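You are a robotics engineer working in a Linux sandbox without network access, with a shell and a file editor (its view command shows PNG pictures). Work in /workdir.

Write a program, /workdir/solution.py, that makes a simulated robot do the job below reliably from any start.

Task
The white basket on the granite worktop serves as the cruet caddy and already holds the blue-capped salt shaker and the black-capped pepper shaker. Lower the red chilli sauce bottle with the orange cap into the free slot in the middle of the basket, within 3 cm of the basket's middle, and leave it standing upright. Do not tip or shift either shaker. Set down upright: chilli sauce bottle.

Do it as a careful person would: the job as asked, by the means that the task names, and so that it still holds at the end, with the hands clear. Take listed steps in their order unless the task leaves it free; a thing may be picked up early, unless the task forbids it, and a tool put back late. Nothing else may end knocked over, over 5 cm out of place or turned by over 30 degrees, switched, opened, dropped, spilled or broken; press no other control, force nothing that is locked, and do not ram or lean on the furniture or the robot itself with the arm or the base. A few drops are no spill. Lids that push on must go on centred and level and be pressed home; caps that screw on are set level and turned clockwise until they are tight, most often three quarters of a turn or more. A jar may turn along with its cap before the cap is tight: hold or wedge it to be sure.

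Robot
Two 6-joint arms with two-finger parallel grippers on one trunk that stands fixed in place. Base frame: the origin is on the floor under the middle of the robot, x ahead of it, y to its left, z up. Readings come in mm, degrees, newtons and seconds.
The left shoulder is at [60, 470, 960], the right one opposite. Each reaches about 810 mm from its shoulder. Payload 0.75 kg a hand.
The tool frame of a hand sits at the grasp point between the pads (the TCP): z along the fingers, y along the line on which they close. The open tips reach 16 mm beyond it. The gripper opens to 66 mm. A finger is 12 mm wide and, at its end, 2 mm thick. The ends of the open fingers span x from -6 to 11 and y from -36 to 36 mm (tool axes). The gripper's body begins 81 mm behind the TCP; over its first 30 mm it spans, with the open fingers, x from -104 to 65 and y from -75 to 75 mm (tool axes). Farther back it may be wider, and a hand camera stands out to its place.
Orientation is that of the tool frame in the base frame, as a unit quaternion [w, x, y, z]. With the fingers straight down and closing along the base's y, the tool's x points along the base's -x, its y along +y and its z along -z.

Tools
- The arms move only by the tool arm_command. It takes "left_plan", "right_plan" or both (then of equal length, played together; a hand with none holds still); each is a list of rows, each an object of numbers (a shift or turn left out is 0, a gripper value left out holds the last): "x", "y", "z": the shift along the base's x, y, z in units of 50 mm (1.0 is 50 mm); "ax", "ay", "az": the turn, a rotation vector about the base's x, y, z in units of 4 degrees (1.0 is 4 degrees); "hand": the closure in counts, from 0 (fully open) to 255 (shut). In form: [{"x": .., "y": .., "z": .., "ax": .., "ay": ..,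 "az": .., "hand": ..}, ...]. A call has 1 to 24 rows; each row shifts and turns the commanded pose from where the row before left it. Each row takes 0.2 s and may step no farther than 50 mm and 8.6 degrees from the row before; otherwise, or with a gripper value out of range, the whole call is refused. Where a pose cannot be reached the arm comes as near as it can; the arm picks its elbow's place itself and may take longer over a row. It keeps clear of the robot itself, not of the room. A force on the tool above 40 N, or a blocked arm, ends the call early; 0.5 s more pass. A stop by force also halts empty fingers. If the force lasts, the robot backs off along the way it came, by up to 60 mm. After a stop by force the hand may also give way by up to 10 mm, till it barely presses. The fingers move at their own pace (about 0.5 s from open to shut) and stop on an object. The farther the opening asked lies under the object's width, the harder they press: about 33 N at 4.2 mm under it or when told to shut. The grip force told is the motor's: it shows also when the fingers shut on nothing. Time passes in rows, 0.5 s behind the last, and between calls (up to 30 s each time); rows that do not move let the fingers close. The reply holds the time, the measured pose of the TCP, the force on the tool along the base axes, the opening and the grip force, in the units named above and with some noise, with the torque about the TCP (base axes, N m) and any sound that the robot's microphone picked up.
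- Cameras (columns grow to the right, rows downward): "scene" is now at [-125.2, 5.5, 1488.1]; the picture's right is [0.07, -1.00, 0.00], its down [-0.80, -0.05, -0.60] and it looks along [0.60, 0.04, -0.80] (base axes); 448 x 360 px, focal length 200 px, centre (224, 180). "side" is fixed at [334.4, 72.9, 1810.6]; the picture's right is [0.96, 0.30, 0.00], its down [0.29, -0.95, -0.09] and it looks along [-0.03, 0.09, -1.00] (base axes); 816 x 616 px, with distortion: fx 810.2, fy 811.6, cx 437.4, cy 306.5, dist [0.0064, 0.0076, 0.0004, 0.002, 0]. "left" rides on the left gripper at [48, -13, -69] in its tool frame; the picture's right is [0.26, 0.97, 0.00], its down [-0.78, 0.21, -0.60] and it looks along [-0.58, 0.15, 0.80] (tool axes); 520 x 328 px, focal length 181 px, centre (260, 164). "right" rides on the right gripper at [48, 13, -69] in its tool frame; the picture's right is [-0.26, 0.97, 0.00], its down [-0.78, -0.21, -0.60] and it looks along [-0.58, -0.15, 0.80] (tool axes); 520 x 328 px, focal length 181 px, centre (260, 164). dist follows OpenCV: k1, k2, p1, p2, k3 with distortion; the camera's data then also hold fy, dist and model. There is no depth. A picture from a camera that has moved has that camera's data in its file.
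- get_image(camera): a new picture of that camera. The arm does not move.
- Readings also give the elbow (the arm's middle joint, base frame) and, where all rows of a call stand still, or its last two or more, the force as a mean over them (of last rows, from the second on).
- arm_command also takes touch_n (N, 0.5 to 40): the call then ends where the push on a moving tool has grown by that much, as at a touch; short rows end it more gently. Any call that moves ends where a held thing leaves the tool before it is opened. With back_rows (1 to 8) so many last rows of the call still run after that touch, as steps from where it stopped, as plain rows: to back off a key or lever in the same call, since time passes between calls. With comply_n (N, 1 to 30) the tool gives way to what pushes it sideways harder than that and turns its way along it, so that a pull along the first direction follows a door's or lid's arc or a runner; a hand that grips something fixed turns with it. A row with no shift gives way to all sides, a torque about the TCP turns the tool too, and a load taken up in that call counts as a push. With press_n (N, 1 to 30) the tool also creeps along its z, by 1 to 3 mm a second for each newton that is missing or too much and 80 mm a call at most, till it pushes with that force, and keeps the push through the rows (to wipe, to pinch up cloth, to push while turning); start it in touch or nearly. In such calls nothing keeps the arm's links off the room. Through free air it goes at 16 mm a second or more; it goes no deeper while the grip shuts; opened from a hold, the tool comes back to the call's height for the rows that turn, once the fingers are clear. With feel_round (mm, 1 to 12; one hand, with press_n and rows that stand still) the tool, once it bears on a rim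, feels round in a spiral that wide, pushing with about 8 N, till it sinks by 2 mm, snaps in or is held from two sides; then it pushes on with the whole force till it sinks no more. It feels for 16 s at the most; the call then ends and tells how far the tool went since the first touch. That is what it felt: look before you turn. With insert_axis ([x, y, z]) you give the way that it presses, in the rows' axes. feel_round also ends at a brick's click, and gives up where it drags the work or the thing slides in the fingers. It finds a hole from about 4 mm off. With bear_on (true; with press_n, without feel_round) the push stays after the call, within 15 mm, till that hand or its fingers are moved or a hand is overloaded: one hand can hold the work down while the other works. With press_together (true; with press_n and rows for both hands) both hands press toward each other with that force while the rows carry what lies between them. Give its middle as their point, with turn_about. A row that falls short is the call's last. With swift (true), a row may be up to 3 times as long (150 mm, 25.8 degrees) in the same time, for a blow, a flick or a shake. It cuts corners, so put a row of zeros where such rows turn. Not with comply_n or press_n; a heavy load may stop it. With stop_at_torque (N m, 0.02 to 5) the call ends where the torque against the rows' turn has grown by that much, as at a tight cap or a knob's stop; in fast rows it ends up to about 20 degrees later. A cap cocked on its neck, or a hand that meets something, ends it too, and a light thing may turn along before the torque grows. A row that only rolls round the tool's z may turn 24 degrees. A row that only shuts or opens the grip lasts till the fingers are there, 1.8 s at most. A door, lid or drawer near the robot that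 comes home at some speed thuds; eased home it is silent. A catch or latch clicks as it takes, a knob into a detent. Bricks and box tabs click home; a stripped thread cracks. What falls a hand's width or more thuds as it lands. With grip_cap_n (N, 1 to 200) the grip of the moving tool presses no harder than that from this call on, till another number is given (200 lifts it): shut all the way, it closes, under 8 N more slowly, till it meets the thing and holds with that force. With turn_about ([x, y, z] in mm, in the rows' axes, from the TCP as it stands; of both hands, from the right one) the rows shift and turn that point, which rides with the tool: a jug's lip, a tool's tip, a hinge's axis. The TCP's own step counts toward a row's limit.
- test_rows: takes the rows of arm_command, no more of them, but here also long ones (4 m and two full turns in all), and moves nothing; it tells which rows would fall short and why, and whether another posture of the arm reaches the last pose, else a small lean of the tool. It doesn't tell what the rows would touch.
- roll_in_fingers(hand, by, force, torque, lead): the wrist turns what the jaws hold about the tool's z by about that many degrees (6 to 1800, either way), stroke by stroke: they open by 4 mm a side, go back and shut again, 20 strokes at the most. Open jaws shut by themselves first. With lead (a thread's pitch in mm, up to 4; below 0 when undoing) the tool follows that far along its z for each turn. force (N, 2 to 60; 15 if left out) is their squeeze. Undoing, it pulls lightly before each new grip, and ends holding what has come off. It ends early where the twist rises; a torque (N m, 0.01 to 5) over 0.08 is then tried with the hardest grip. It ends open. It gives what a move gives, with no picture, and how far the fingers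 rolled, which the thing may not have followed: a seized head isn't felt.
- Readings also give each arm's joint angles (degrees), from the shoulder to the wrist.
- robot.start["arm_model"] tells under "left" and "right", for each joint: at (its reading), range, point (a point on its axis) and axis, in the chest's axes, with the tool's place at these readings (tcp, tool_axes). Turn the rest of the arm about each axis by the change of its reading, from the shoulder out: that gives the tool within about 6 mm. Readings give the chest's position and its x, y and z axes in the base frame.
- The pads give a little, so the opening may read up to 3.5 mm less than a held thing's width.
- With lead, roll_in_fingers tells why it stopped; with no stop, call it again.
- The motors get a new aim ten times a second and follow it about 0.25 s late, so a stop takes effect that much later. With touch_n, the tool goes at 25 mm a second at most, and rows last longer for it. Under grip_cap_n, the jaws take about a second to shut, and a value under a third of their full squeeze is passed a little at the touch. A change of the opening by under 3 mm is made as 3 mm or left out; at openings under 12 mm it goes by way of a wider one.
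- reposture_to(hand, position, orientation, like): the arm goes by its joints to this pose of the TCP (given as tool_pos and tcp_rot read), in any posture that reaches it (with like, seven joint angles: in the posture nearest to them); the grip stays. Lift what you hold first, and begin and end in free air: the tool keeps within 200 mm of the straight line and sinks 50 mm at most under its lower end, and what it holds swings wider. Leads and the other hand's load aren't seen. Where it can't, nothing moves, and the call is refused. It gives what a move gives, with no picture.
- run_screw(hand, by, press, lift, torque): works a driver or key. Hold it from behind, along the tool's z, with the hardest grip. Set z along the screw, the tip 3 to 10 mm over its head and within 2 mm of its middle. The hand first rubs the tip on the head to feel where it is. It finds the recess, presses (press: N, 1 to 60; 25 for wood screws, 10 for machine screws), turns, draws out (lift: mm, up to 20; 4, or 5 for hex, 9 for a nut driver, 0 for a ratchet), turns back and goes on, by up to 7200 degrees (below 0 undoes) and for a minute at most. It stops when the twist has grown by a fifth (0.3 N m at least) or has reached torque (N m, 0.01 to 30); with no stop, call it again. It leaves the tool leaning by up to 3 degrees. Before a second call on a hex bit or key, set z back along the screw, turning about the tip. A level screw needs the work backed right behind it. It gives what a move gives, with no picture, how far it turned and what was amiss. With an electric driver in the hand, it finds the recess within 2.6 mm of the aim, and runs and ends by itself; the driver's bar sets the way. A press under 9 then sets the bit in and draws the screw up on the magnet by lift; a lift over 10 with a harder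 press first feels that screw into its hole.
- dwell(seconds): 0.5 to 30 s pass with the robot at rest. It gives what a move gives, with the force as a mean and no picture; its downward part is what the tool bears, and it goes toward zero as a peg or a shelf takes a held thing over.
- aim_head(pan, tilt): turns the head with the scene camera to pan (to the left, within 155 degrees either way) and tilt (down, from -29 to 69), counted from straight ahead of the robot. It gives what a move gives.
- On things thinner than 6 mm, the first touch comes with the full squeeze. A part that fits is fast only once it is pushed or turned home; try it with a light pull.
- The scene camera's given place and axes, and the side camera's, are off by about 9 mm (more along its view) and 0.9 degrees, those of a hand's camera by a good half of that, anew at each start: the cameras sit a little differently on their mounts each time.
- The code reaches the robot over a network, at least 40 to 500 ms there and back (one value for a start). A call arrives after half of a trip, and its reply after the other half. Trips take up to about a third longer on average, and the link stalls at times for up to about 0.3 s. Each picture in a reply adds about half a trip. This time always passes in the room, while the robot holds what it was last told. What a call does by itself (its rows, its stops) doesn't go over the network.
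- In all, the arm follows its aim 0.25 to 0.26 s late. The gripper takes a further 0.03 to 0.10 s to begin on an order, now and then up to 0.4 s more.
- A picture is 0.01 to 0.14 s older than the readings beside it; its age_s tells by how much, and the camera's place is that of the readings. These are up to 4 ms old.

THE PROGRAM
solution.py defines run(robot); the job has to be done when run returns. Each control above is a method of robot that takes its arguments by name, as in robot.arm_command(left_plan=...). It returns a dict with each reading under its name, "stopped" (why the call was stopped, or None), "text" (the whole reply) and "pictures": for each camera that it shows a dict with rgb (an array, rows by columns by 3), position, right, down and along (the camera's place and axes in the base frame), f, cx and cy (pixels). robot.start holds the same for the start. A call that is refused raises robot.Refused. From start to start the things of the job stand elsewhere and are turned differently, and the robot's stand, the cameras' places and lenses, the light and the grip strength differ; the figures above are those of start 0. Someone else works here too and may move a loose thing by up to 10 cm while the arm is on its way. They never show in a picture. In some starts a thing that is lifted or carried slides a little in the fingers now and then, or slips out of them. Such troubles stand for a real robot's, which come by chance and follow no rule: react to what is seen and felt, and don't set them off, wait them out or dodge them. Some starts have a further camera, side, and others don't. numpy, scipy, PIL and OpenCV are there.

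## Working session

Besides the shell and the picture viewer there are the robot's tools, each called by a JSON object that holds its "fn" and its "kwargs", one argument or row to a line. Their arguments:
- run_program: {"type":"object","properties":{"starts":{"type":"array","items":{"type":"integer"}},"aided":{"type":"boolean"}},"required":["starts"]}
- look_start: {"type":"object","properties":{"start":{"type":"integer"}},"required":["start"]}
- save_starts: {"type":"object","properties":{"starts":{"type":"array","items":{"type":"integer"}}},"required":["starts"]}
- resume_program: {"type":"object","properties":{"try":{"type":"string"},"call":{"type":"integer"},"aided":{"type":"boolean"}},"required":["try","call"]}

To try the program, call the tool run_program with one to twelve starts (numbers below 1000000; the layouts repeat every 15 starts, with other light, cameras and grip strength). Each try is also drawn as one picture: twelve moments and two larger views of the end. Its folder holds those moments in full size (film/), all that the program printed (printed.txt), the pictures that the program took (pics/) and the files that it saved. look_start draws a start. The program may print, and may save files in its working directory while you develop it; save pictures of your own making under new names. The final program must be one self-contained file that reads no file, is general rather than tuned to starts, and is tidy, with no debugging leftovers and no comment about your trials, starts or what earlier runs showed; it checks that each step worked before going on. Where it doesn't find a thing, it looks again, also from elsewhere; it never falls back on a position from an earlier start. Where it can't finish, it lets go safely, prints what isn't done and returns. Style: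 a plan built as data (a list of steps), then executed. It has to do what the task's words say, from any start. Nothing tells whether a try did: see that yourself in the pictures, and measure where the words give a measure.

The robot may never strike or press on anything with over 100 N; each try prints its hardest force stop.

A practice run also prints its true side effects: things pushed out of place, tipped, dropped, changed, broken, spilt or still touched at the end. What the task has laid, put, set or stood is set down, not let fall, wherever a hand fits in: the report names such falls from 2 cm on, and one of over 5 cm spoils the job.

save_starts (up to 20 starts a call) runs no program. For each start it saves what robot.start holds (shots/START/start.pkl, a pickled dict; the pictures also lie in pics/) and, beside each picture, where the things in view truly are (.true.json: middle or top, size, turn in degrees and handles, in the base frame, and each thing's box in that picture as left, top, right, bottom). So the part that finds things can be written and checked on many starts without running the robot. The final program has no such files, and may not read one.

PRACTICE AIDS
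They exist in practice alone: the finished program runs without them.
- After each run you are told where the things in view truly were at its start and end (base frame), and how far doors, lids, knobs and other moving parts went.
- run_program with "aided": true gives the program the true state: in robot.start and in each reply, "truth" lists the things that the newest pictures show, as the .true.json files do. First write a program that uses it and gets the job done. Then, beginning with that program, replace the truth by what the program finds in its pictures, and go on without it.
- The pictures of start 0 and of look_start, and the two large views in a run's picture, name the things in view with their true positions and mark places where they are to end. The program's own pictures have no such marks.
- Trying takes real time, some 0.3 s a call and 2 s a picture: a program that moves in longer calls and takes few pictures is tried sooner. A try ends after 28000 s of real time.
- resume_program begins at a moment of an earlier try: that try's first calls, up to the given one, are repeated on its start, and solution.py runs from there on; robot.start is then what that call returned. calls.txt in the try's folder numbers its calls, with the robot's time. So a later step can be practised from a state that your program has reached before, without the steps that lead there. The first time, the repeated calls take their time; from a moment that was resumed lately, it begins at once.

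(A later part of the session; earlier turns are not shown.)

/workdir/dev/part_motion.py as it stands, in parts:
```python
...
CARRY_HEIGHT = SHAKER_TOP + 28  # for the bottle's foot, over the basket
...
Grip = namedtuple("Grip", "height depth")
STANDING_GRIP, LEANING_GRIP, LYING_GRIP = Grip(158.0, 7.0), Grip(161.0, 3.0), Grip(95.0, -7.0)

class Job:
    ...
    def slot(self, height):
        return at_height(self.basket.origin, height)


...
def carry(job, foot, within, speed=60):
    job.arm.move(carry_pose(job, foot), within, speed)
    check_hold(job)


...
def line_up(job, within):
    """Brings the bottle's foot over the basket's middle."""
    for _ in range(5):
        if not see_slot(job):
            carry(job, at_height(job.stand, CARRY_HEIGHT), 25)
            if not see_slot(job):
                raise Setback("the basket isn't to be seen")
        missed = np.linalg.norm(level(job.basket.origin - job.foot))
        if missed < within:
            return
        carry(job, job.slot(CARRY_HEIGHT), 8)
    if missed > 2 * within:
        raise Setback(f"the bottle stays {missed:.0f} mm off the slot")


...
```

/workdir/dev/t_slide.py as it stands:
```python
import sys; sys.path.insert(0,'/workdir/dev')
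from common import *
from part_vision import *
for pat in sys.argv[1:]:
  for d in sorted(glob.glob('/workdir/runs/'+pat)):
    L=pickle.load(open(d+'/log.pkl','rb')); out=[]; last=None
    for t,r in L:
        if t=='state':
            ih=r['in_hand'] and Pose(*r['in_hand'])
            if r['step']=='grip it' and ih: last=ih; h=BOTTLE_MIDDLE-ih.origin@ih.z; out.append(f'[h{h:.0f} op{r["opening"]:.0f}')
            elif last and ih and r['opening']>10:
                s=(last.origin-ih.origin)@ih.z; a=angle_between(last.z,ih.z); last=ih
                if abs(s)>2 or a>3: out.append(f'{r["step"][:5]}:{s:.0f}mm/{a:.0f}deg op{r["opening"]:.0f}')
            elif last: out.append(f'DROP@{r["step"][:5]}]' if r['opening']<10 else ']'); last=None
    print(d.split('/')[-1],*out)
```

```bash
cd /workdir/dev; cat x_pad.py x_topple.py x_moved.py build.sh dev_tail.py; python t_slide.py '016*'
```

```text
STANDING_GRIP = Grip(161.0, 0.0)

_Job = Job
def Job(robot):
    job = _Job(robot); arm = job.arm
    rng = np.random.default_rng(int(robot.start["pictures"]["scene"]["rgb"].sum()))
    if not follow(job, TAKE[:-1]): return job
    foot = job.foot
    while True:
        a = rng.uniform(-180, 180); d = np.array([np.cos(np.radians(a)), np.sin(np.radians(a)), 0])
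        end = foot + 150 * d
        if end[0] > foot[0] + 40 and end[1] > 70 and end[1] < 420: break
    print("PRELUDE: toppling toward", round(a))
    _CUR[0] = "prelude"
    R = turn(27 * np.cross(UP, d)); tool = arm.tool
    try:
        arm.move(tool.shifted(22 * UP), 8, 40)
        arm.move(Pose(foot + 13 * UP + R @ (tool.origin - foot), R @ tool.axes), 5, 50)
        arm.grip(OPEN); job.in_hand = None
        arm.move(raised(arm.tool.shifted(-60 * arm.tool.z), 1130), 20, 70)
    except Setback as e: print("PRELUDE", e); job.in_hand = None
    return job

# DEV: pretend that things were moved after they were seen
_att2 = attempt
_DONE = set()
def attempt(job, step):
    ok = _att2(job, step)
    seed = int(abs(job.arm.robot.start["left_joint angles"][0]) * 10 + job.arm.robot.start["pictures"]["scene"]["rgb"].sum()) % 9973
    rng = np.random.default_rng(seed)
    a = rng.uniform(0, 2 * np.pi); d = np.array([np.cos(a), np.sin(a), 0]); r = rng.choice([40, 60, 80, 100])
    if ok and step.name.startswith("find the") and "b" not in _DONE:
        _DONE.add("b"); job.bottle = job.bottle.shifted(r * d); job.surveyed = job.bottle.origin
        print("DEV bottle belief off by", np.round(r * d))
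    if ok and step.name == "lift it" and "k" not in _DONE:
        _DONE.add("k"); e = 100 * np.array([-abs(d[1]), d[0], 0]); job.basket = job.basket.shifted(e)
        print("DEV basket belief off by", np.round(e))
    return ok
#!/bin/sh
cd /workdir/dev
if [ "$1" = final ]; then cat part_vision.py part_motion.py > ../solution.py; else cat part_vision.py part_motion.py dev_tail.py $2 > ../solution.py; fi
python -m py_compile ../solution.py && python -m pyflakes ../solution.py 2>/dev/null; wc -l ../solution.py


# DEV LOGGING
import pickle as _pk, time as _tm
_run, _attempt = run, attempt
_LOG = []
_CUR = ["start"]
class _Spy:
    def __init__(s, r): s._r = r; s.start = r.start; s.Refused = r.Refused; _LOG.append(("start", dict(r.start)))
    def __getattr__(s, n):
        f = getattr(s._r, n)
        def g(**k):
            r = f(**k); d = dict(r); d["call"] = (n, k); _LOG.append((_CUR[0], d)); return r
        return g
def attempt(job, step):
    _CUR[0] = step.name; n0 = len(_LOG); t0 = _tm.process_time()
    ok = _attempt(job, step)
    f = lambda v: None if v is None else np.round(v, 1).tolist()
    _LOG.append(("state", dict(step=step.name, ok=ok, t=job.arm.reading["clock"], calls=len(_LOG) - n0, cpu=_tm.process_time() - t0,
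        tool=f(job.arm.tool.origin), tool_axes=job.arm.tool.axes, mount=tuple(job.arm.mount), opening=job.arm.opening, pitch=None if job.axes is None else np.round(job.axes[:,2],2).tolist(), higher=job.arm.higher, askew=job.arm.askew,
        grip=tuple(job.grip), roll=job.roll, joints=job.arm.reading['left_joint angles'], bottle=tuple(job.held) if job.in_hand else job.bottle and tuple(job.bottle), basket=job.basket and tuple(job.basket), in_hand=job.in_hand and tuple(job.in_hand))))
    return ok
_close = bottle_close_by
def bottle_close_by(view, expected, within):
    s = _close(view, expected, within)
    _LOG.append(("close", dict(step=_CUR[0], like=s.likeness, out=s.outline, pose=s.pose and tuple(s.pose), expected=tuple(expected), camera=tuple(view.camera))))
    return s
_level = bottle_level_with
def bottle_level_with(view, expected, within):
    s = _level(view, expected, within)
    _LOG.append(("level", dict(step=_CUR[0], like=s.likeness, out=s.outline, pose=s.pose and tuple(s.pose), expected=tuple(expected), camera=tuple(view.camera))))
    return s
_resting = bottle_resting
def bottle_resting(view, lean, floor=WORKTOP):
    s = _resting(view, lean, floor)
    _LOG.append(("resting", dict(step=_CUR[0], lean=lean, like=s.likeness, out=s.outline, pose=s.pose and tuple(s.pose), camera=tuple(view.camera))))
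    return s
def run(robot):
    try: _run(_Spy(robot))
    finally: _pk.dump(_LOG, open("log.pkl", "wb"))
016_start104 [h161 op28 set i:0mm/4deg op28 ]
016_start105 [h164 op28 ]
016_start107 [h160 op28 ]
016_start119 [h160 op28 ]
016_start121 [h160 op28 lift :-1mm/3deg op28 carry:1mm/4deg op28 ]
016_start123 [h160 op28 DROP@carry] [h163 op28 carry:-1mm/3deg op28 set i:0mm/4deg op28 ]
016_start133 [h158 op29 lift :0mm/3deg op29 ]
016_start147 [h159 op29 ]
```

```bash
cd /workdir/dev; cat show2.py | head -40; for s in 133 121 123; do python show2.py 016_start$s; done
```

```text
import pickle, sys, numpy as np
sys.path.insert(0,'/workdir/dev')
from part_vision import *
np.set_printoptions(precision=0,suppress=True,linewidth=200)
verbose='-v' in sys.argv
def I(v): return None if v is None else np.round(v).astype(int).tolist()
for d in [a for a in sys.argv[1:] if a[0]!='-']:
    L=pickle.load(open(f'/workdir/runs/{d}/log.pkl','rb')); print('=====',d); sc=[]
    for t,r in L:
        if t in('close','level','resting'): sc.append(f"{t[0]}{r['like']+r['out']:.2f}")
        elif t=='state':
            if r['calls']==0 and r['ok'] and r['step']!='choose the grip': continue
            ih=r['in_hand'] and Pose(*r['in_hand']); b=r['bottle'] and Pose(*r['bottle'])
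            if r['step']=='choose the grip': print('   grip',r['grip'][0],'pitch',r['pitch'],'roll',round(r['roll']),'basket',I(r['basket'][0][:2])); continue
            print(f"{r['step'][:14]:14s} {'ok ' if r['ok'] else 'BAD'} t{r['t']:4.0f} op{r['opening']:3.0f}", 'foot',b and I(bottle_point(b,0)),'lean',b and round(lean_of(b)),'q567',I(r['joints'][4:]),*(['inh',I(bottle_point(ih,r['grip'][0]))] if ih else []),*sc); sc=[]
        elif 'call' in r and r['call'][0] in('arm_command','reposture_to') and (verbose or r['stopped']):
            k=r['call'][1]; rows=k.get('left_plan') or k.get('right_plan') or []
            dsum=np.array([sum(x.get(a,0) for x in rows) for a in 'xyz'])*50
            print('      rows',len(rows),dsum,'->',I(r['left_tool_pos']),'F',I(r['left_wrist_force']),(r['stopped'] or '')[:60])
===== 016_start133
clear the view ok  t   8 op 66 foot None lean None q567 [2, 65, -2]
find the bottl ok  t   9 op 66 foot [408, 122, 880] lean 0 q567 [2, 65, -2] r1.86 r1.85 r1.54 r1.38
   grip 161.0 pitch [0.54, -0.54, -0.64] roll 0 basket [526, 197]
look at the bo ok  t  13 op 66 foot [383, 117, 880] lean 0 q567 [-1, 52, 1] c1.79
come close to  ok  t  16 op 66 foot [383, 121, 880] lean 0 q567 [0, 29, 4] c1.73
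put the finger ok  t  24 op 66 foot [382, 123, 880] lean 0 q567 [-1, 21, 5] c1.69 c1.66 c1.71
grip it        ok  t  25 op 29 foot [384, 122, 880] lean 1 q567 [-1, 21, 6] inh [-2, 0, -1] c1.58
lift it off    ok  t  27 op 29 foot [385, 120, 909] lean 0 q567 [0, 29, 4] inh [-3, 0, -1] c1.57
carry it up to ok  t  33 op 29 foot [386, 119, 913] lean 1 q567 [0, 29, 4] inh [-3, 0, -1] l1.45 l1.50 l1.51 l1.49 l0.67
lift it over t ok  t  38 op 29 foot [382, 122, 1020] lean 3 q567 [0, 49, 4] inh [-4, 1, 1] c1.57
carry it over  ok  t  41 op 29 foot [499, 197, 1003] lean 0 q567 [1, 45, 2] inh [-4, 1, 0] c1.60
line it up wit ok  t  46 op 29 foot [492, 190, 1007] lean 0 q567 [0, 46, 4] inh [-3, 1, 0] l1.51 c1.65 l1.49
lower it betwe ok  t  50 op 29 foot [487, 192, 938] lean 0 q567 [0, 34, 3] inh [-3, 0, 0] c1.53 l1.46
set it down    ok  t  59 op 29 foot [495, 194, 883] lean 1 q567 [0, 22, 4] inh [-2, 0, -2] c1.62 c1.59 c1.60 c1.62
let go         ok  t  61 op 66 foot [495, 194, 883] lean 1 q567 [0, 22, 4]
withdraw the h ok  t  63 op 66 foot [495, 194, 883] lean 1 q567 [-1, 32, 6]
check that it  ok  t  63 op 66 foot [495, 194, 883] lean 1 q567 [-1, 32, 6] c1.76
take the hand  ok  t  67 op 66 foot [495, 194, 883] lean 1 q567 [8, 66, -4]
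check that it  ok  t  68 op 66 foot [495, 194, 883] lean 1 q567 [8, 66, -4] r1.56 r1.58
===== 016_start121
clear the view ok  t   3 op 66 foot None lean None q567 [1, 65, -1]
find the bottl ok  t   4 op 66 foot [383, 204, 880] lean 0 q567 [1, 65, -1] r1.73 r1.44 r1.40 r1.23
   grip 161.0 pitch [0.63, -0.52, -0.57] roll 0 basket [556, 154]
look at the bo ok  t   8 op 66 foot [399, 201, 880] lean 0 q567 [0, 55, 0] c1.79
come close to  ok  t  11 op 66 foot [397, 206, 880] lean 0 q567 [-3, 26, 12] c1.73
put the finger ok  t  15 op 66 foot [397, 206, 880] lean 0 q567 [3, 15, 5] c1.71
grip it        ok  t  17 op 28 foot [399, 207, 880] lean 1 q567 [0, 15, 7] inh [0, 0, -2] c1.55
lift it off    ok  t  20 op 28 foot [404, 206, 913] lean 3 q567 [2, 24, 6] inh [1, -1, -4] c1.53
carry it up to ok  t  24 op 28 foot [435, 156, 928] lean 2 q567 [0, 27, 10] inh [0, 0, -2] l1.41 c1.53
lift it over t ok  t  28 op 28 foot [431, 155, 1004] lean 3 q567 [0, 42, 7] inh [-1, 1, 0] c1.59
carry it over  ok  t  33 op 28 foot [577, 156, 1012] lean 2 q567 [0, 45, 7] inh [0, 0, -1] c1.60
line it up wit ok  t  42 op 28 foot [580, 154, 1013] lean 3 q567 [0, 45, 7] inh [0, 0, -1] l1.38 c1.57 l1.36 c1.62 l1.37 c1.60 l1.38 c1.62 l1.40 c1.61
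lower it betwe ok  t  47 op 28 foot [566, 155, 927] lean 2 q567 [-1, 33, 9] inh [0, 0, -1] c1.60 l1.28
set it down    ok  t  54 op 28 foot [571, 156, 885] lean 2 q567 [0, 21, 7] inh [0, 0, -1] c1.62 c1.61 c1.65
let go         ok  t  55 op 66 foot [571, 156, 885] lean 2 q567 [0, 21, 7]
withdraw the h ok  t  58 op 66 foot [571, 156, 885] lean 2 q567 [-2, 26, 9]
check that it  ok  t  58 op 66 foot [571, 156, 885] lean 2 q567 [-2, 26, 9] c1.72
take the hand  ok  t  63 op 66 foot [571, 156, 885] lean 2 q567 [10, 68, -3]
check that it  ok  t  64 op 66 foot [571, 156, 885] lean 2 q567 [10, 68, -3] r1.50 r1.50
===== 016_start123
clear the view ok  t   9 op 66 foot None lean None q567 [1, 65, -1]
find the bottl ok  t  10 op 66 foot [340, 214, 880] lean 0 q567 [1, 65, -1] r1.82 r1.60 r1.61 r1.28
   grip 161.0 pitch [0.57, -0.52, -0.64] roll 0 basket [549, 150]
look at the bo ok  t  15 op 66 foot [324, 202, 880] lean 0 q567 [0, 57, 0] c1.73
come close to  ok  t  18 op 66 foot [320, 200, 880] lean 0 q567 [0, 34, -7] c1.74
put the finger ok  t  23 op 66 foot [318, 201, 880] lean 0 q567 [0, 24, -6] c1.71
grip it        ok  t  26 op 28 foot [318, 200, 881] lean 1 q567 [-1, 24, -6] inh [0, 0, -2] c1.55
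lift it off    ok  t  28 op 28 foot [316, 202, 907] lean 2 q567 [1, 32, -9] inh [0, 0, -2] c1.57
      rows 10 [ 74. -62.   7.] -> [388, 140, 1085] F [-1, 0, -1] stopped in row 8 (left hand): the held thing left the tool; 
carry it up to BAD t  35 op  0 foot [388, 141, 917] lean 0 q567 [-1, 30, -7] inh [0, 0, -2] l1.68
let go         ok  t  37 op 66 foot [318, 201, 880] lean 0 q567 [-1, 30, -7]
withdraw the h ok  t  39 op 66 foot [318, 201, 880] lean 0 q567 [1, 43, -9]
clear the view ok  t  42 op 66 foot [318, 201, 880] lean 0 q567 [-10, 66, 5]
find the bottl ok  t  44 op 66 foot [405, 167, 880] lean 0 q567 [-10, 66, 5] r1.80 r1.53 r1.50 r1.22
   grip 161.0 pitch [0.58, -0.51, -0.64] roll 0 basket [550, 150]
look at the bo ok  t  49 op 66 foot [384, 151, 880] lean 0 q567 [-7, 53, 3] c1.78
come close to  ok  t  54 op 66 foot [381, 151, 880] lean 0 q567 [1, 30, -8] c1.65
put the finger ok  t  58 op 66 foot [379, 152, 880] lean 0 q567 [-1, 22, -6] c1.65
grip it        ok  t  61 op 28 foot [383, 149, 881] lean 2 q567 [-2, 22, -5] inh [4, 0, -1] c1.63
lift it off    ok  t  64 op 28 foot [382, 148, 911] lean 0 q567 [0, 31, -6] inh [4, 0, -1] c1.62
carry it up to ok  t  74 op 28 foot [383, 147, 913] lean 0 q567 [0, 32, -6] inh [4, 0, -1] l1.53 l1.47 l1.51 l1.50 l0.51
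lift it over t ok  t  79 op 28 foot [383, 149, 1009] lean 2 q567 [0, 50, -7] inh [3, 1, 1] c1.59
carry it over  ok  t  83 op 28 foot [530, 131, 1010] lean 3 q567 [0, 52, -8] inh [4, 0, -2] c1.68
line it up wit ok  t  86 op 28 foot [530, 130, 1010] lean 3 q567 [0, 52, -8] inh [4, 0, -2] l1.49
lower it betwe ok  t  92 op 28 foot [520, 136, 930] lean 1 q567 [0, 43, -7] inh [4, 0, -2] c1.69 l1.33
set it down    ok  t 101 op 28 foot [519, 130, 885] lean 1 q567 [0, 28, -6] inh [4, 0, -2] c1.69 c1.67 c1.74
let go         ok  t 104 op 66 foot [519, 130, 885] lean 1 q567 [-1, 27, -6]
withdraw the h ok  t 106 op 66 foot [519, 130, 885] lean 1 q567 [1, 35, -8]
check that it  ok  t 106 op 66 foot [519, 130, 885] lean 1 q567 [1, 35, -8] c1.74
take the hand  ok  t 112 op 66 foot [519, 130, 885] lean 1 q567 [-9, 67, 4]
check that it  ok  t 114 op 66 foot [519, 130, 885] lean 1 q567 [-9, 67, 4] r1.55 r1.53
```

```bash
cd /workdir/dev; cat part_vision.py
```

```text
"""Stand the chilli sauce bottle in the free slot of the cruet basket.

The head camera finds the things and lines the bottle up with the basket; the
hand camera guides the grip and watches the bottle in the fingers. Lengths are
in mm and angles in degrees. The job's steps are listed at the end of the file.
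"""
from collections import namedtuple
from contextlib import suppress
from functools import cached_property

import cv2
import numpy as np
from scipy.ndimage import gaussian_filter1d, map_coordinates
from scipy.optimize import least_squares
from scipy.spatial.transform import Rotation

UP = np.array([0.0, 0.0, 1.0])

# The room and the things.
WORKTOP = 880.0
WORK_AREA_MIDDLE = np.array([480.0, 190.0, 0.0])
WORK_AREA_HALF = np.array([310.0, 390.0, 0.0])
BASKET_HALF = np.array([120.0, 60.0])
BASKET_FLOOR = WORKTOP + 4
SHAKER_TOP = WORKTOP + 104
SHAKER_FROM_MIDDLE = 75.0
BOTTLE_PROFILE = np.array([  # height over the foot, radius
    (0, 21), (4, 23.8), (94, 23.8), (108, 23.3), (112, 22.5), (142, 13.7), (146, 12.8), (150, 12.8),
    (150.2, 15.4), (151.8, 15.4), (152, 12.8), (155.8, 12.8), (156, 16), (170.2, 16), (171, 15.2)])
BOTTLE_RADIUS = 23.9
BOTTLE_MIDDLE = 85.0
BOTTLE_TOP = 171.0
LABEL_TOP = 95.5

# Outline of a fingertip in tool axes: its two corners, and the edges that run back from them.
TIP_CORNERS_X = (7.4, -2.5)
TIP_Z = 16.0
TIP_EDGES = ((0.217, 0.403, -1.0), (-0.344, 0.089, -1.0))


# ---------------------------------------------------------------- geometry

def unit(v):
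    return v / np.maximum(np.linalg.norm(v, axis=-1, keepdims=True), 1e-9)


def ramp(x, low, high):
    return np.clip((x - low) / (high - low), 0.0, 1.0)


def turn(degrees):
    """Rotation matrices of rotation vectors."""
    return Rotation.from_rotvec(degrees, degrees=True).as_matrix()


def angle_between(a, b):
    return float(np.degrees(np.arccos(np.clip(unit(a) @ unit(b), -1, 1))))


def swing(a, b):
    """The rotation vector of the shortest turn that takes direction a to direction b."""
    return unit(np.cross(a, b)) * angle_between(a, b)


def level(v):
    return v * [1.0, 1.0, 0.0]


def at_height(point, height):
    return level(point) + height * UP


def grid(*axes):
    return np.stack(np.meshgrid(*axes, indexing="ij"), -1).reshape(-1, len(axes))


def span(half, step):
    return np.arange(-(half // step), half // step + 1) * float(step)


class Pose(namedtuple("Pose", "origin axes")):
    """A frame, or an array of frames; the columns of axes are its x, y and z."""

    @property
    def z(self):
        return self.axes[..., 2]

    def place(self, points):
        """Points given in this frame, in the outer one."""
        return points @ np.swapaxes(self.axes, -1, -2) + self.origin[..., None, :]

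    def moved(self, change):
        """Shifted by change[:3] and turned about its origin by change[3:], in the outer axes."""
        return Pose(self.origin + change[..., :3], turn(change[..., 3:]) @ self.axes)

    def shifted(self, shift):
        return Pose(self.origin + shift, self.axes)

    def times(self, inner):
        return Pose(self.origin + self.axes @ inner.origin, self.axes @ inner.axes)

    def inverse(self):
        return Pose(-self.axes.T @ self.origin, self.axes.T)


def bottle_point(bottle, height):
    """The point on a bottle's axis at this height over its foot; its pose is that of its middle."""
    return bottle.origin + (height - BOTTLE_MIDDLE) * bottle.z


def lean_of(bottle):
    return angle_between(bottle.z, UP)


# ---------------------------------------------------------------- pictures

def camera_pose(picture):
    axes = np.array([picture["right"], picture["down"], picture["along"]], float).T
    return Pose(np.array(picture["position"], float), axes)


class View:
    """A picture with its camera, and maps from 0 to 1 of the colours that matter."""

    def __init__(self, picture, camera=None):
        self.camera = camera or camera_pose(picture)
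        self.focal = float(picture["f"])
        self.centre = np.array([picture["cx"], picture["cy"]]) - 0.5
        self.rgb = np.asarray(picture["rgb"], np.float32)
        self.r, self.g, self.b = np.moveaxis(self.rgb, 2, 0)
        self.tones = np.sqrt([self.r, self.g, self.b])

    def project(self, points):
        local = (points - self.camera.origin) @ self.camera.axes
        return self.centre + self.focal * local[..., :2] / np.maximum(local[..., 2:], 15.0)

    def on_level(self, pixels, height):
        """Where the rays through these pixels come down to a height."""
        rays = np.c_[(pixels - self.centre) / self.focal, np.ones(len(pixels))] @ self.camera.axes.T
        length = (height - self.camera.origin[2]) / np.minimum(rays[:, 2], -1e-3)
        return self.camera.origin + rays * length[:, None]

    @cached_property
    def warmth(self):
        return (self.r - self.b) / (self.r + 12)

    @cached_property
    def hue(self):
        """0 for red, 1 for yellow."""
        return (self.g - self.b) / np.maximum(self.r - self.b, 10)

    @cached_property
    def bottle(self):
        return ramp(self.warmth, 0.2, 0.8) * ramp(self.hue, 0.85, 0.6)

    @cached_property
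    def yellowness(self):
        return ramp(self.g / (self.r + 10), 0.18, 0.5)

    @cached_property
    def red(self):
        return ramp(self.warmth, 0.42, 0.62) * ramp(self.hue, 0.28, 0.16)

    @cached_property
    def orange(self):
        return ramp(self.warmth, 0.55, 0.7) * ramp(self.hue, 0.16, 0.28) * ramp(self.hue, 0.8, 0.66)

    @cached_property
    def blue(self):
        return ramp((self.b - self.r) / (self.b + 25), 0.1, 0.55)

    @cached_property
    def dark(self):
        return ramp(self.rgb.max(2), 130, 35)

    @cached_property
    def black(self):
        return ramp(self.rgb.max(2), 95, 30)

    @cached_property
    def white(self):
        return ramp((self.rgb / np.percentile(self.rgb, 97, axis=(0, 1))).min(2), 0.3, 0.75)


def sample(cue, pixels):
    """Values of a map at these pixels, NaN outside the picture."""
    return map_coordinates(cue, [pixels[..., 1], pixels[..., 0]], order=1, cval=np.nan)


def mean_seen(values):
    """Mean over the last axis of what lies in the picture; it fades when little does."""
    count = np.isfinite(values).sum(-1)
    return np.nansum(values, -1) / np.maximum(count, 0.4 * values.shape[-1])


def pixels_of(cue, step):
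    """Pixels well inside a map's colour, one for each square of step by step."""
    rows, columns = np.nonzero(cv2.blur(cue, (3, 3)) > 0.6)
    pixels = np.c_[columns, rows]
    return pixels[np.unique(pixels // step, axis=0, return_index=True)[1]].astype(float)


# ---------------------------------------------------------------- fitting outlines

# How far a fit may shift and turn a thing, and how many pixels from its outline it seeks edges.
SLIDING = np.array([1e4, 1e4, 0.1, 0.1, 0.1, 0.1])
SLIDING_AND_TURNING = np.array([1e4, 1e4, 0.1, 0.1, 0.1, 1e4])
FAR_WINDOWS = (4, 3, 2, 2)
CLOSE_WINDOWS = (12, 8, 5, 3, 2, 2)


def rings(heights, radii, half_length=0.0, half_width=0.0):
    """A solid as a stack of rings: circles, or rectangles with round corners."""
    angles = (np.arange(48) + 0.5) * np.pi / 24
    around = np.c_[np.cos(angles), np.sin(angles), 0 * angles]
    corners = np.sign(around) * [half_length, half_width, 0]
    stack = corners + np.reshape(radii, (-1, 1, 1)) * around + np.reshape(heights, (-1, 1, 1)) * UP
    if half_length:
        steps = np.linspace(0, 1, 24, endpoint=False)[:, None]
        between = stack[:, :, None] + steps * (np.roll(stack, -1, 1) - stack)[:, :, None]
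        stack = between.reshape(len(stack), -1, 3)
    return stack


def silhouette(view, pose, stack):
    """The points of a stack of rings that lie on its outline, and the outline's normals there."""
    pixels = view.project(pose.place(stack))
    low, size = pixels.min((0, 1)), np.ptp(pixels, axis=(0, 1))
    scale = min(500 / size.max(), 12.0)
    drawn = (pixels - low) * scale + 12
    mask = np.zeros((size[::-1] * scale).astype(int) + 25, np.uint8)
    for pair in zip(drawn, drawn[1:]):
        cv2.fillConvexPoly(mask, cv2.convexHull(np.int32(np.vstack(pair) * 16)), 1, shift=4)
    soft = cv2.GaussianBlur(np.float32(mask), (0, 0), 2.5)
    drawn = drawn.reshape(-1, 2)
    depth = sample(soft, drawn)
    chosen = np.argsort(depth)[:np.count_nonzero(depth < 0.68)]
    chosen = chosen[np.unique(drawn[chosen] // 8, axis=0, return_index=True)[1]]
    slopes = [sample(soft, drawn[chosen] - d) - sample(soft, drawn[chosen] + d) for d in np.eye(2)]
    return stack.reshape(-1, 3)[chosen], unit(np.stack(slopes, 1))


def nearest_edges(view, cue, pixels, normals, window):
    """Along each normal, the sharpest edge in the window at which a map falls, and its strength."""
    step = 0.5
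    along = span(window + 4, step)
    line = pixels[:, None] + along[:, None] * normals[:, None]
    sharp = np.sqrt(sum(gaussian_filter1d(sample(tone, line), 1.2, order=1) ** 2 for tone in view.tones))
    fall = -10 * gaussian_filter1d(sample(cue, line), 4.0, order=1, truncate=2)
    strength = np.nan_to_num(sharp * ramp(fall, 0.0, 0.3))
    best = np.argmax(strength * np.exp(-0.4 * (along / window) ** 2) * (np.abs(along) <= window), 1)
    best = np.maximum(best, 1)
    before, peak, after = (strength[np.arange(len(best)), best + k] for k in (-1, 0, 1))
    fine = np.clip(0.5 * (before - after) / np.minimum(before - 2 * peak + after, -1e-6), -1, 1)
    return pixels + (along[best] + step * fine)[:, None] * normals, peak


def fit_outline(view, outline, expected, change, spread, windows):
    """Moves a model from expected.moved(change) until its outline lies on the picture's edges.

    outline(view, pose) lists the model's edges as (map, points, normals). spread tells how far
    each of the six parts of the change may stray from 0. Returns the pose, and the share of
    the outline in view that lies on an edge.
    """
    for window in windows:
        pose = expected.moved(change)
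        parts = [(points, normals, *nearest_edges(view, cue, view.project(pose.place(points)), normals, window))
                 for cue, points, normals in outline(view, pose)]
        points, normals, edges, strength = (np.concatenate(column) for column in zip(*parts))
        weights = ramp(strength, 0.1, 0.5)

        def gaps(x):
            return ((view.project(expected.moved(x).place(points)) - edges) * normals).sum(1)

        def residuals(x):
            robust = np.arcsinh(gaps(x) * 4 / window) * window / 4
            return np.r_[robust * weights / np.sqrt(1 + (robust * 2 / window) ** 2), 0.5 * x / spread]

        change = least_squares(residuals, change, x_scale=np.minimum(spread, 5), max_nfev=15).x
    in_view = np.isfinite(sample(view.r, edges))
    on_edge = in_view & (np.abs(gaps(change)) < 1.2) & (strength > 0.2)
    return expected.moved(change), on_edge.sum() / max(in_view.sum(), 10)


# ---------------------------------------------------------------- the bottle

def bottle_radius(height):
    return np.interp(height, *BOTTLE_PROFILE.T)


BOTTLE_HEIGHTS = np.union1d(BOTTLE_PROFILE[:, 0], np.arange(0.0, BOTTLE_TOP, 3))
BOTTLE_RINGS = rings(BOTTLE_HEIGHTS - BOTTLE_MIDDLE, bottle_radius(BOTTLE_HEIGHTS))
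LABEL_RING = rings([LABEL_TOP - BOTTLE_MIDDLE], [BOTTLE_RADIUS])[0]


def bottle_outline(view, pose):
    """The bottle's silhouette, and the upper edge of its label."""
    eye = pose.inverse().place(view.camera.origin[None])[0]
    facing = LABEL_RING[unit(level(LABEL_RING)) @ unit(level(eye)) > 0.55]
    along = np.cross(UP, unit(facing))
    tangent = unit(view.project(pose.place(facing + along)) - view.project(pose.place(facing)))
    rise = view.project(pose.place(facing + UP)) - view.project(pose.place(facing))
    normals = unit(rise - tangent * (rise * tangent).sum(1, keepdims=True))
    return [(view.bottle, *silhouette(view, pose, BOTTLE_RINGS)), (view.yellowness, facing, normals)]


def bottle_likeness(view, poses):
    """From 0 to 1: are the colours right for a bottle at these poses, on it and beside it?"""
    side = unit(np.cross(poses.z, view.camera.origin - poses.origin))
    frames = Pose(poses.origin, np.stack([np.cross(side, poses.z), side, poses.z], -1))

    def seen(cue, heights, angles, outside=0.0):
        height, angle = grid(heights, np.radians(angles)).T
        radius = bottle_radius(height) + outside
        points = np.c_[radius * np.cos(angle), radius * np.sin(angle), height - BOTTLE_MIDDLE]
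        return mean_seen(sample(cue, view.project(frames.place(points))))

    return (0.30 * seen(view.red, (104, 116, 128), (-40, 0, 40))
            + 0.20 * seen(view.orange, (160, 169), (-40, 0, 40))
            + 0.10 * seen(view.orange, (87,), (-45, -15, 15, 45))
            + 0.15 * seen(view.red, (6, 20), (-40, 0, 40))
            + 0.25 * seen(1 - np.maximum(view.red, view.orange), (20, 70, 100, 125, 140, 165), (-90, 90), 7))


class Sighting(namedtuple("Sighting", "pose likeness outline")):
    """A pose of the bottle, with how well its colours and its outline agree with the picture."""

    @property
    def score(self):
        return self.likeness + self.outline

    @property
    def is_sure(self):
        return self.likeness > 0.45 and self.outline > 0.38 and self.score > 0.98


UNSEEN = Sighting(None, 0.0, 0.0)


def fit_bottle(view, expected, changes, spread, windows):
    """The bottle's pose, fitted from the three likeliest, distinct changes to the expected one."""
    likeness = bottle_likeness(view, expected.moved(changes))
    sightings = [UNSEEN]
    for _ in range(3):
        if likeness.max() > 0.35:
            best = changes[np.argmax(likeness)]
            likeness[np.linalg.norm(changes - best, axis=1) < 18] = 0
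            pose, outline = fit_outline(view, bottle_outline, expected, best, np.array(spread, float), windows)
            sightings.append(Sighting(pose, float(bottle_likeness(view, pose)), outline))
    return max(sightings, key=lambda sighting: sighting.score)


def bottle_near(view, expected, within, lean):
    """The bottle in a close view, within a distance and an angle of where it is expected."""
    step = max(within / 6, 3.0)
    shifts = grid(span(within, step * 1.5), span(within, step), span(within, step))
    toward = unit(expected.origin - view.camera.origin)
    side = unit(np.cross(expected.z, toward))
    shifts = shifts @ np.array([toward, side, np.cross(toward, side)])
    leans = grid(span(lean, lean / 2), span(lean, 15)) @ np.array([toward, side])
    changes = np.c_[np.tile(shifts, (len(leans), 1)), np.repeat(leans, len(shifts), 0)]
    return fit_bottle(view, expected, changes, [within] * 3 + [lean / 2] * 3, CLOSE_WINDOWS)


def bottle_close_by(view, expected, within):
    """The bottle in a close view: near where it is expected or, unless that fits well, farther off."""
    sightings = [bottle_near(view, expected, within, 10)]
    if sightings[0].score < 1.4:
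        sightings.append(bottle_near(view, expected, 54, 30))
    return max(sightings, key=lambda sighting: sighting.score)


def spots_of(view, cue, step, height):
    """Where the rays to a map's colour come down to a height, over the worktop near the robot."""
    spots = level(view.on_level(pixels_of(cue, step), height))
    return spots[(np.abs(spots - WORK_AREA_MIDDLE) <= WORK_AREA_HALF).all(1)]


def placings(spots, point, step):
    """The changes that bring a point of a thing to each of these spots, in every turn."""
    turns = np.arange(-180.0, 180, step)[:, None] * UP if step < 360 else np.zeros((1, 3))
    shifts = spots[:, None] - turn(turns) @ point
    return np.concatenate([shifts, np.broadcast_to(turns, shifts.shape)], -1).reshape(-1, 6)


def bottle_resting(view, lean, floor=WORKTOP):
    """The bottle anywhere on a floor, taken to lean from upright by about this angle."""
    axes = turn([0, lean, 0])
    expected = Pose((floor + BOTTLE_RADIUS * axes[0, 2] + BOTTLE_MIDDLE * axes[2, 2]) * UP, axes)
    shoulder = bottle_point(expected, 115)
    spots = spots_of(view, view.red, 1, shoulder[2])
    if not len(spots):
        return UNSEEN
    spots = (spots[:, None] + grid(span(24, 8), span(8, 8), [0])).reshape(-1, 3)
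    spots = 5 * np.unique(np.round(spots / 5), axis=0)[:2000]
    changes = placings(spots, level(shoulder), 10 if lean else 360)
    give = 6 if 0 < lean < 90 else 0.1
    return fit_bottle(view, expected, changes, [1e4, 1e4, give, give, give, 1e4 if lean else 0.1], FAR_WINDOWS)


def bottle_level_with(view, expected, within):
    """The bottle in a far view, taken to have the height and the lean of the expected pose."""
    changes = grid(span(within, 3), span(within, 3), [0], [0], [0], [0])
    return fit_bottle(view, expected, changes, SLIDING, FAR_WINDOWS)


# ---------------------------------------------------------------- the basket

# In the basket's frame the origin is on the worktop under its middle and x points to the salt.
BASKET_RINGS = rings([0, 84, 85, 90], [18, 22, 26, 26], 94, 34)
CAP_RINGS = rings(SHAKER_TOP - WORKTOP - np.array([17, 9, 2, 0]), [19.5, 19.5, 19.5, 18])
SALT = np.array([SHAKER_FROM_MIDDLE, 0, 0])


def basket_outline(view, pose):
    return [(view.white, *silhouette(view, pose, BASKET_RINGS)),
            (view.blue, *silhouette(view, pose, CAP_RINGS + SALT)),
            (view.black, *silhouette(view, pose, CAP_RINGS - SALT))]


def basket_likeness(view, poses):
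    """From 0 to 1 each: is there a blue cap, a black cap, and a white rim round them?

    What the bottle hides counts half.
    """
    cap = rings([SHAKER_TOP - WORKTOP - 3], [11])[0, ::8]
    rim = rings([86], [21], 94, 34)[0]
    rim = rim[np.unique(rim // 20, axis=0, return_index=True)[1]]
    hidden = 0.5 * np.maximum(view.red, view.orange)
    return np.array([mean_seen(sample(np.maximum(cue, hidden), view.project(poses.place(points))))
                     for cue, points in ((view.blue, cap + SALT), (view.black, cap - SALT), (view.white, rim))])


def find_basket(view):
    """The basket's pose, or None unless it is seen with a shaker at each end."""
    expected = Pose(WORKTOP * UP, np.eye(3))
    for cue in (view.blue, np.maximum(view.red, view.orange)):
        salts = spots_of(view, cue, 2, SHAKER_TOP)[:500]
        if not len(salts):
            continue
        changes = placings(salts, SALT, 3)
        best = changes[np.argmax([1, 1, 2] @ basket_likeness(view, expected.moved(changes)))]
        pose, outline = fit_outline(view, basket_outline, expected, best, SLIDING_AND_TURNING, FAR_WINDOWS)
        if outline > 0.45 and (basket_likeness(view, pose) > [0.35, 0.35, 0.55]).all():
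            return pose
    return None


def in_basket_axes(basket, point):
    return (point - basket.origin) @ basket.axes


def is_in_basket(basket, point):
    return bool((np.abs(in_basket_axes(basket, point)[:2]) < BASKET_HALF).all())


# ---------------------------------------------------------------- the hand camera's mount

def calibrate_mount(pictures, mount, opening):
    """The hand camera's true pose in the tool frame, from the open fingertips in its pictures.

    The fingers are dark in all the pictures, while what lies behind them changes.
    """
    view = View(dict(pictures[0], rgb=np.max([p["rgb"] for p in pictures], 0)), mount)
    points, directions = [], []
    for side in (-1, 1):
        outer, inner = (np.array([x, side * opening / 2, TIP_Z]) for x in TIP_CORNERS_X)
        back_outer, back_inner = np.array(TIP_EDGES) * [1, side, 1]
        for first, last, count in ((inner + 40 * back_inner, inner, 16), (inner, outer, 6),
                                   (outer, outer + 34 * back_outer, 16)):
            points.append(np.linspace(first, last, count + 2)[1:-1])
            directions.append(np.tile(side * unit(last - first), (count, 1)))
    points = np.vstack(points)
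    normals = unit(view.project(points + np.vstack(directions)) - view.project(points)) @ [[0, -1], [1, 0]]
    shifts = grid(*[span(15, 1.5)] * 3)
    pixels = view.project(points + shifts[:, None])
    contrast = mean_seen(sample(view.dark, pixels - 3 * normals) - sample(view.dark, pixels + 3 * normals))
    fingers, outline = fit_outline(
        view, lambda *_: [(view.dark, points - mount.origin, normals)], Pose(mount.origin, np.eye(3)),
        np.r_[shifts[np.argmax(contrast)], 0, 0, 0], np.array([5, 5, 5, 0.4, 0.4, 0.4]), (6, 4, 2, 2))
    if outline < 0.7:
        return None
    return Pose(mount.origin, np.eye(3)).times(fingers.inverse()).times(mount)
```

```bash
cd /workdir/dev; python - <<'E'
s=open('part_motion.py').read()
s=s.replace("Grip(158.0, 7.0), Grip(161.0, 3.0)","Grip(161.0, 0.0), Grip(161.0, 3.0)")
s=s.replace("        carry(job, job.slot(CARRY_HEIGHT), 8)\n","        carry(job, job.slot(CARRY_HEIGHT), 5)\n")
open('part_motion.py','w').write(s)
E
./build.sh dev
```

```text
1128 ../solution.py
```

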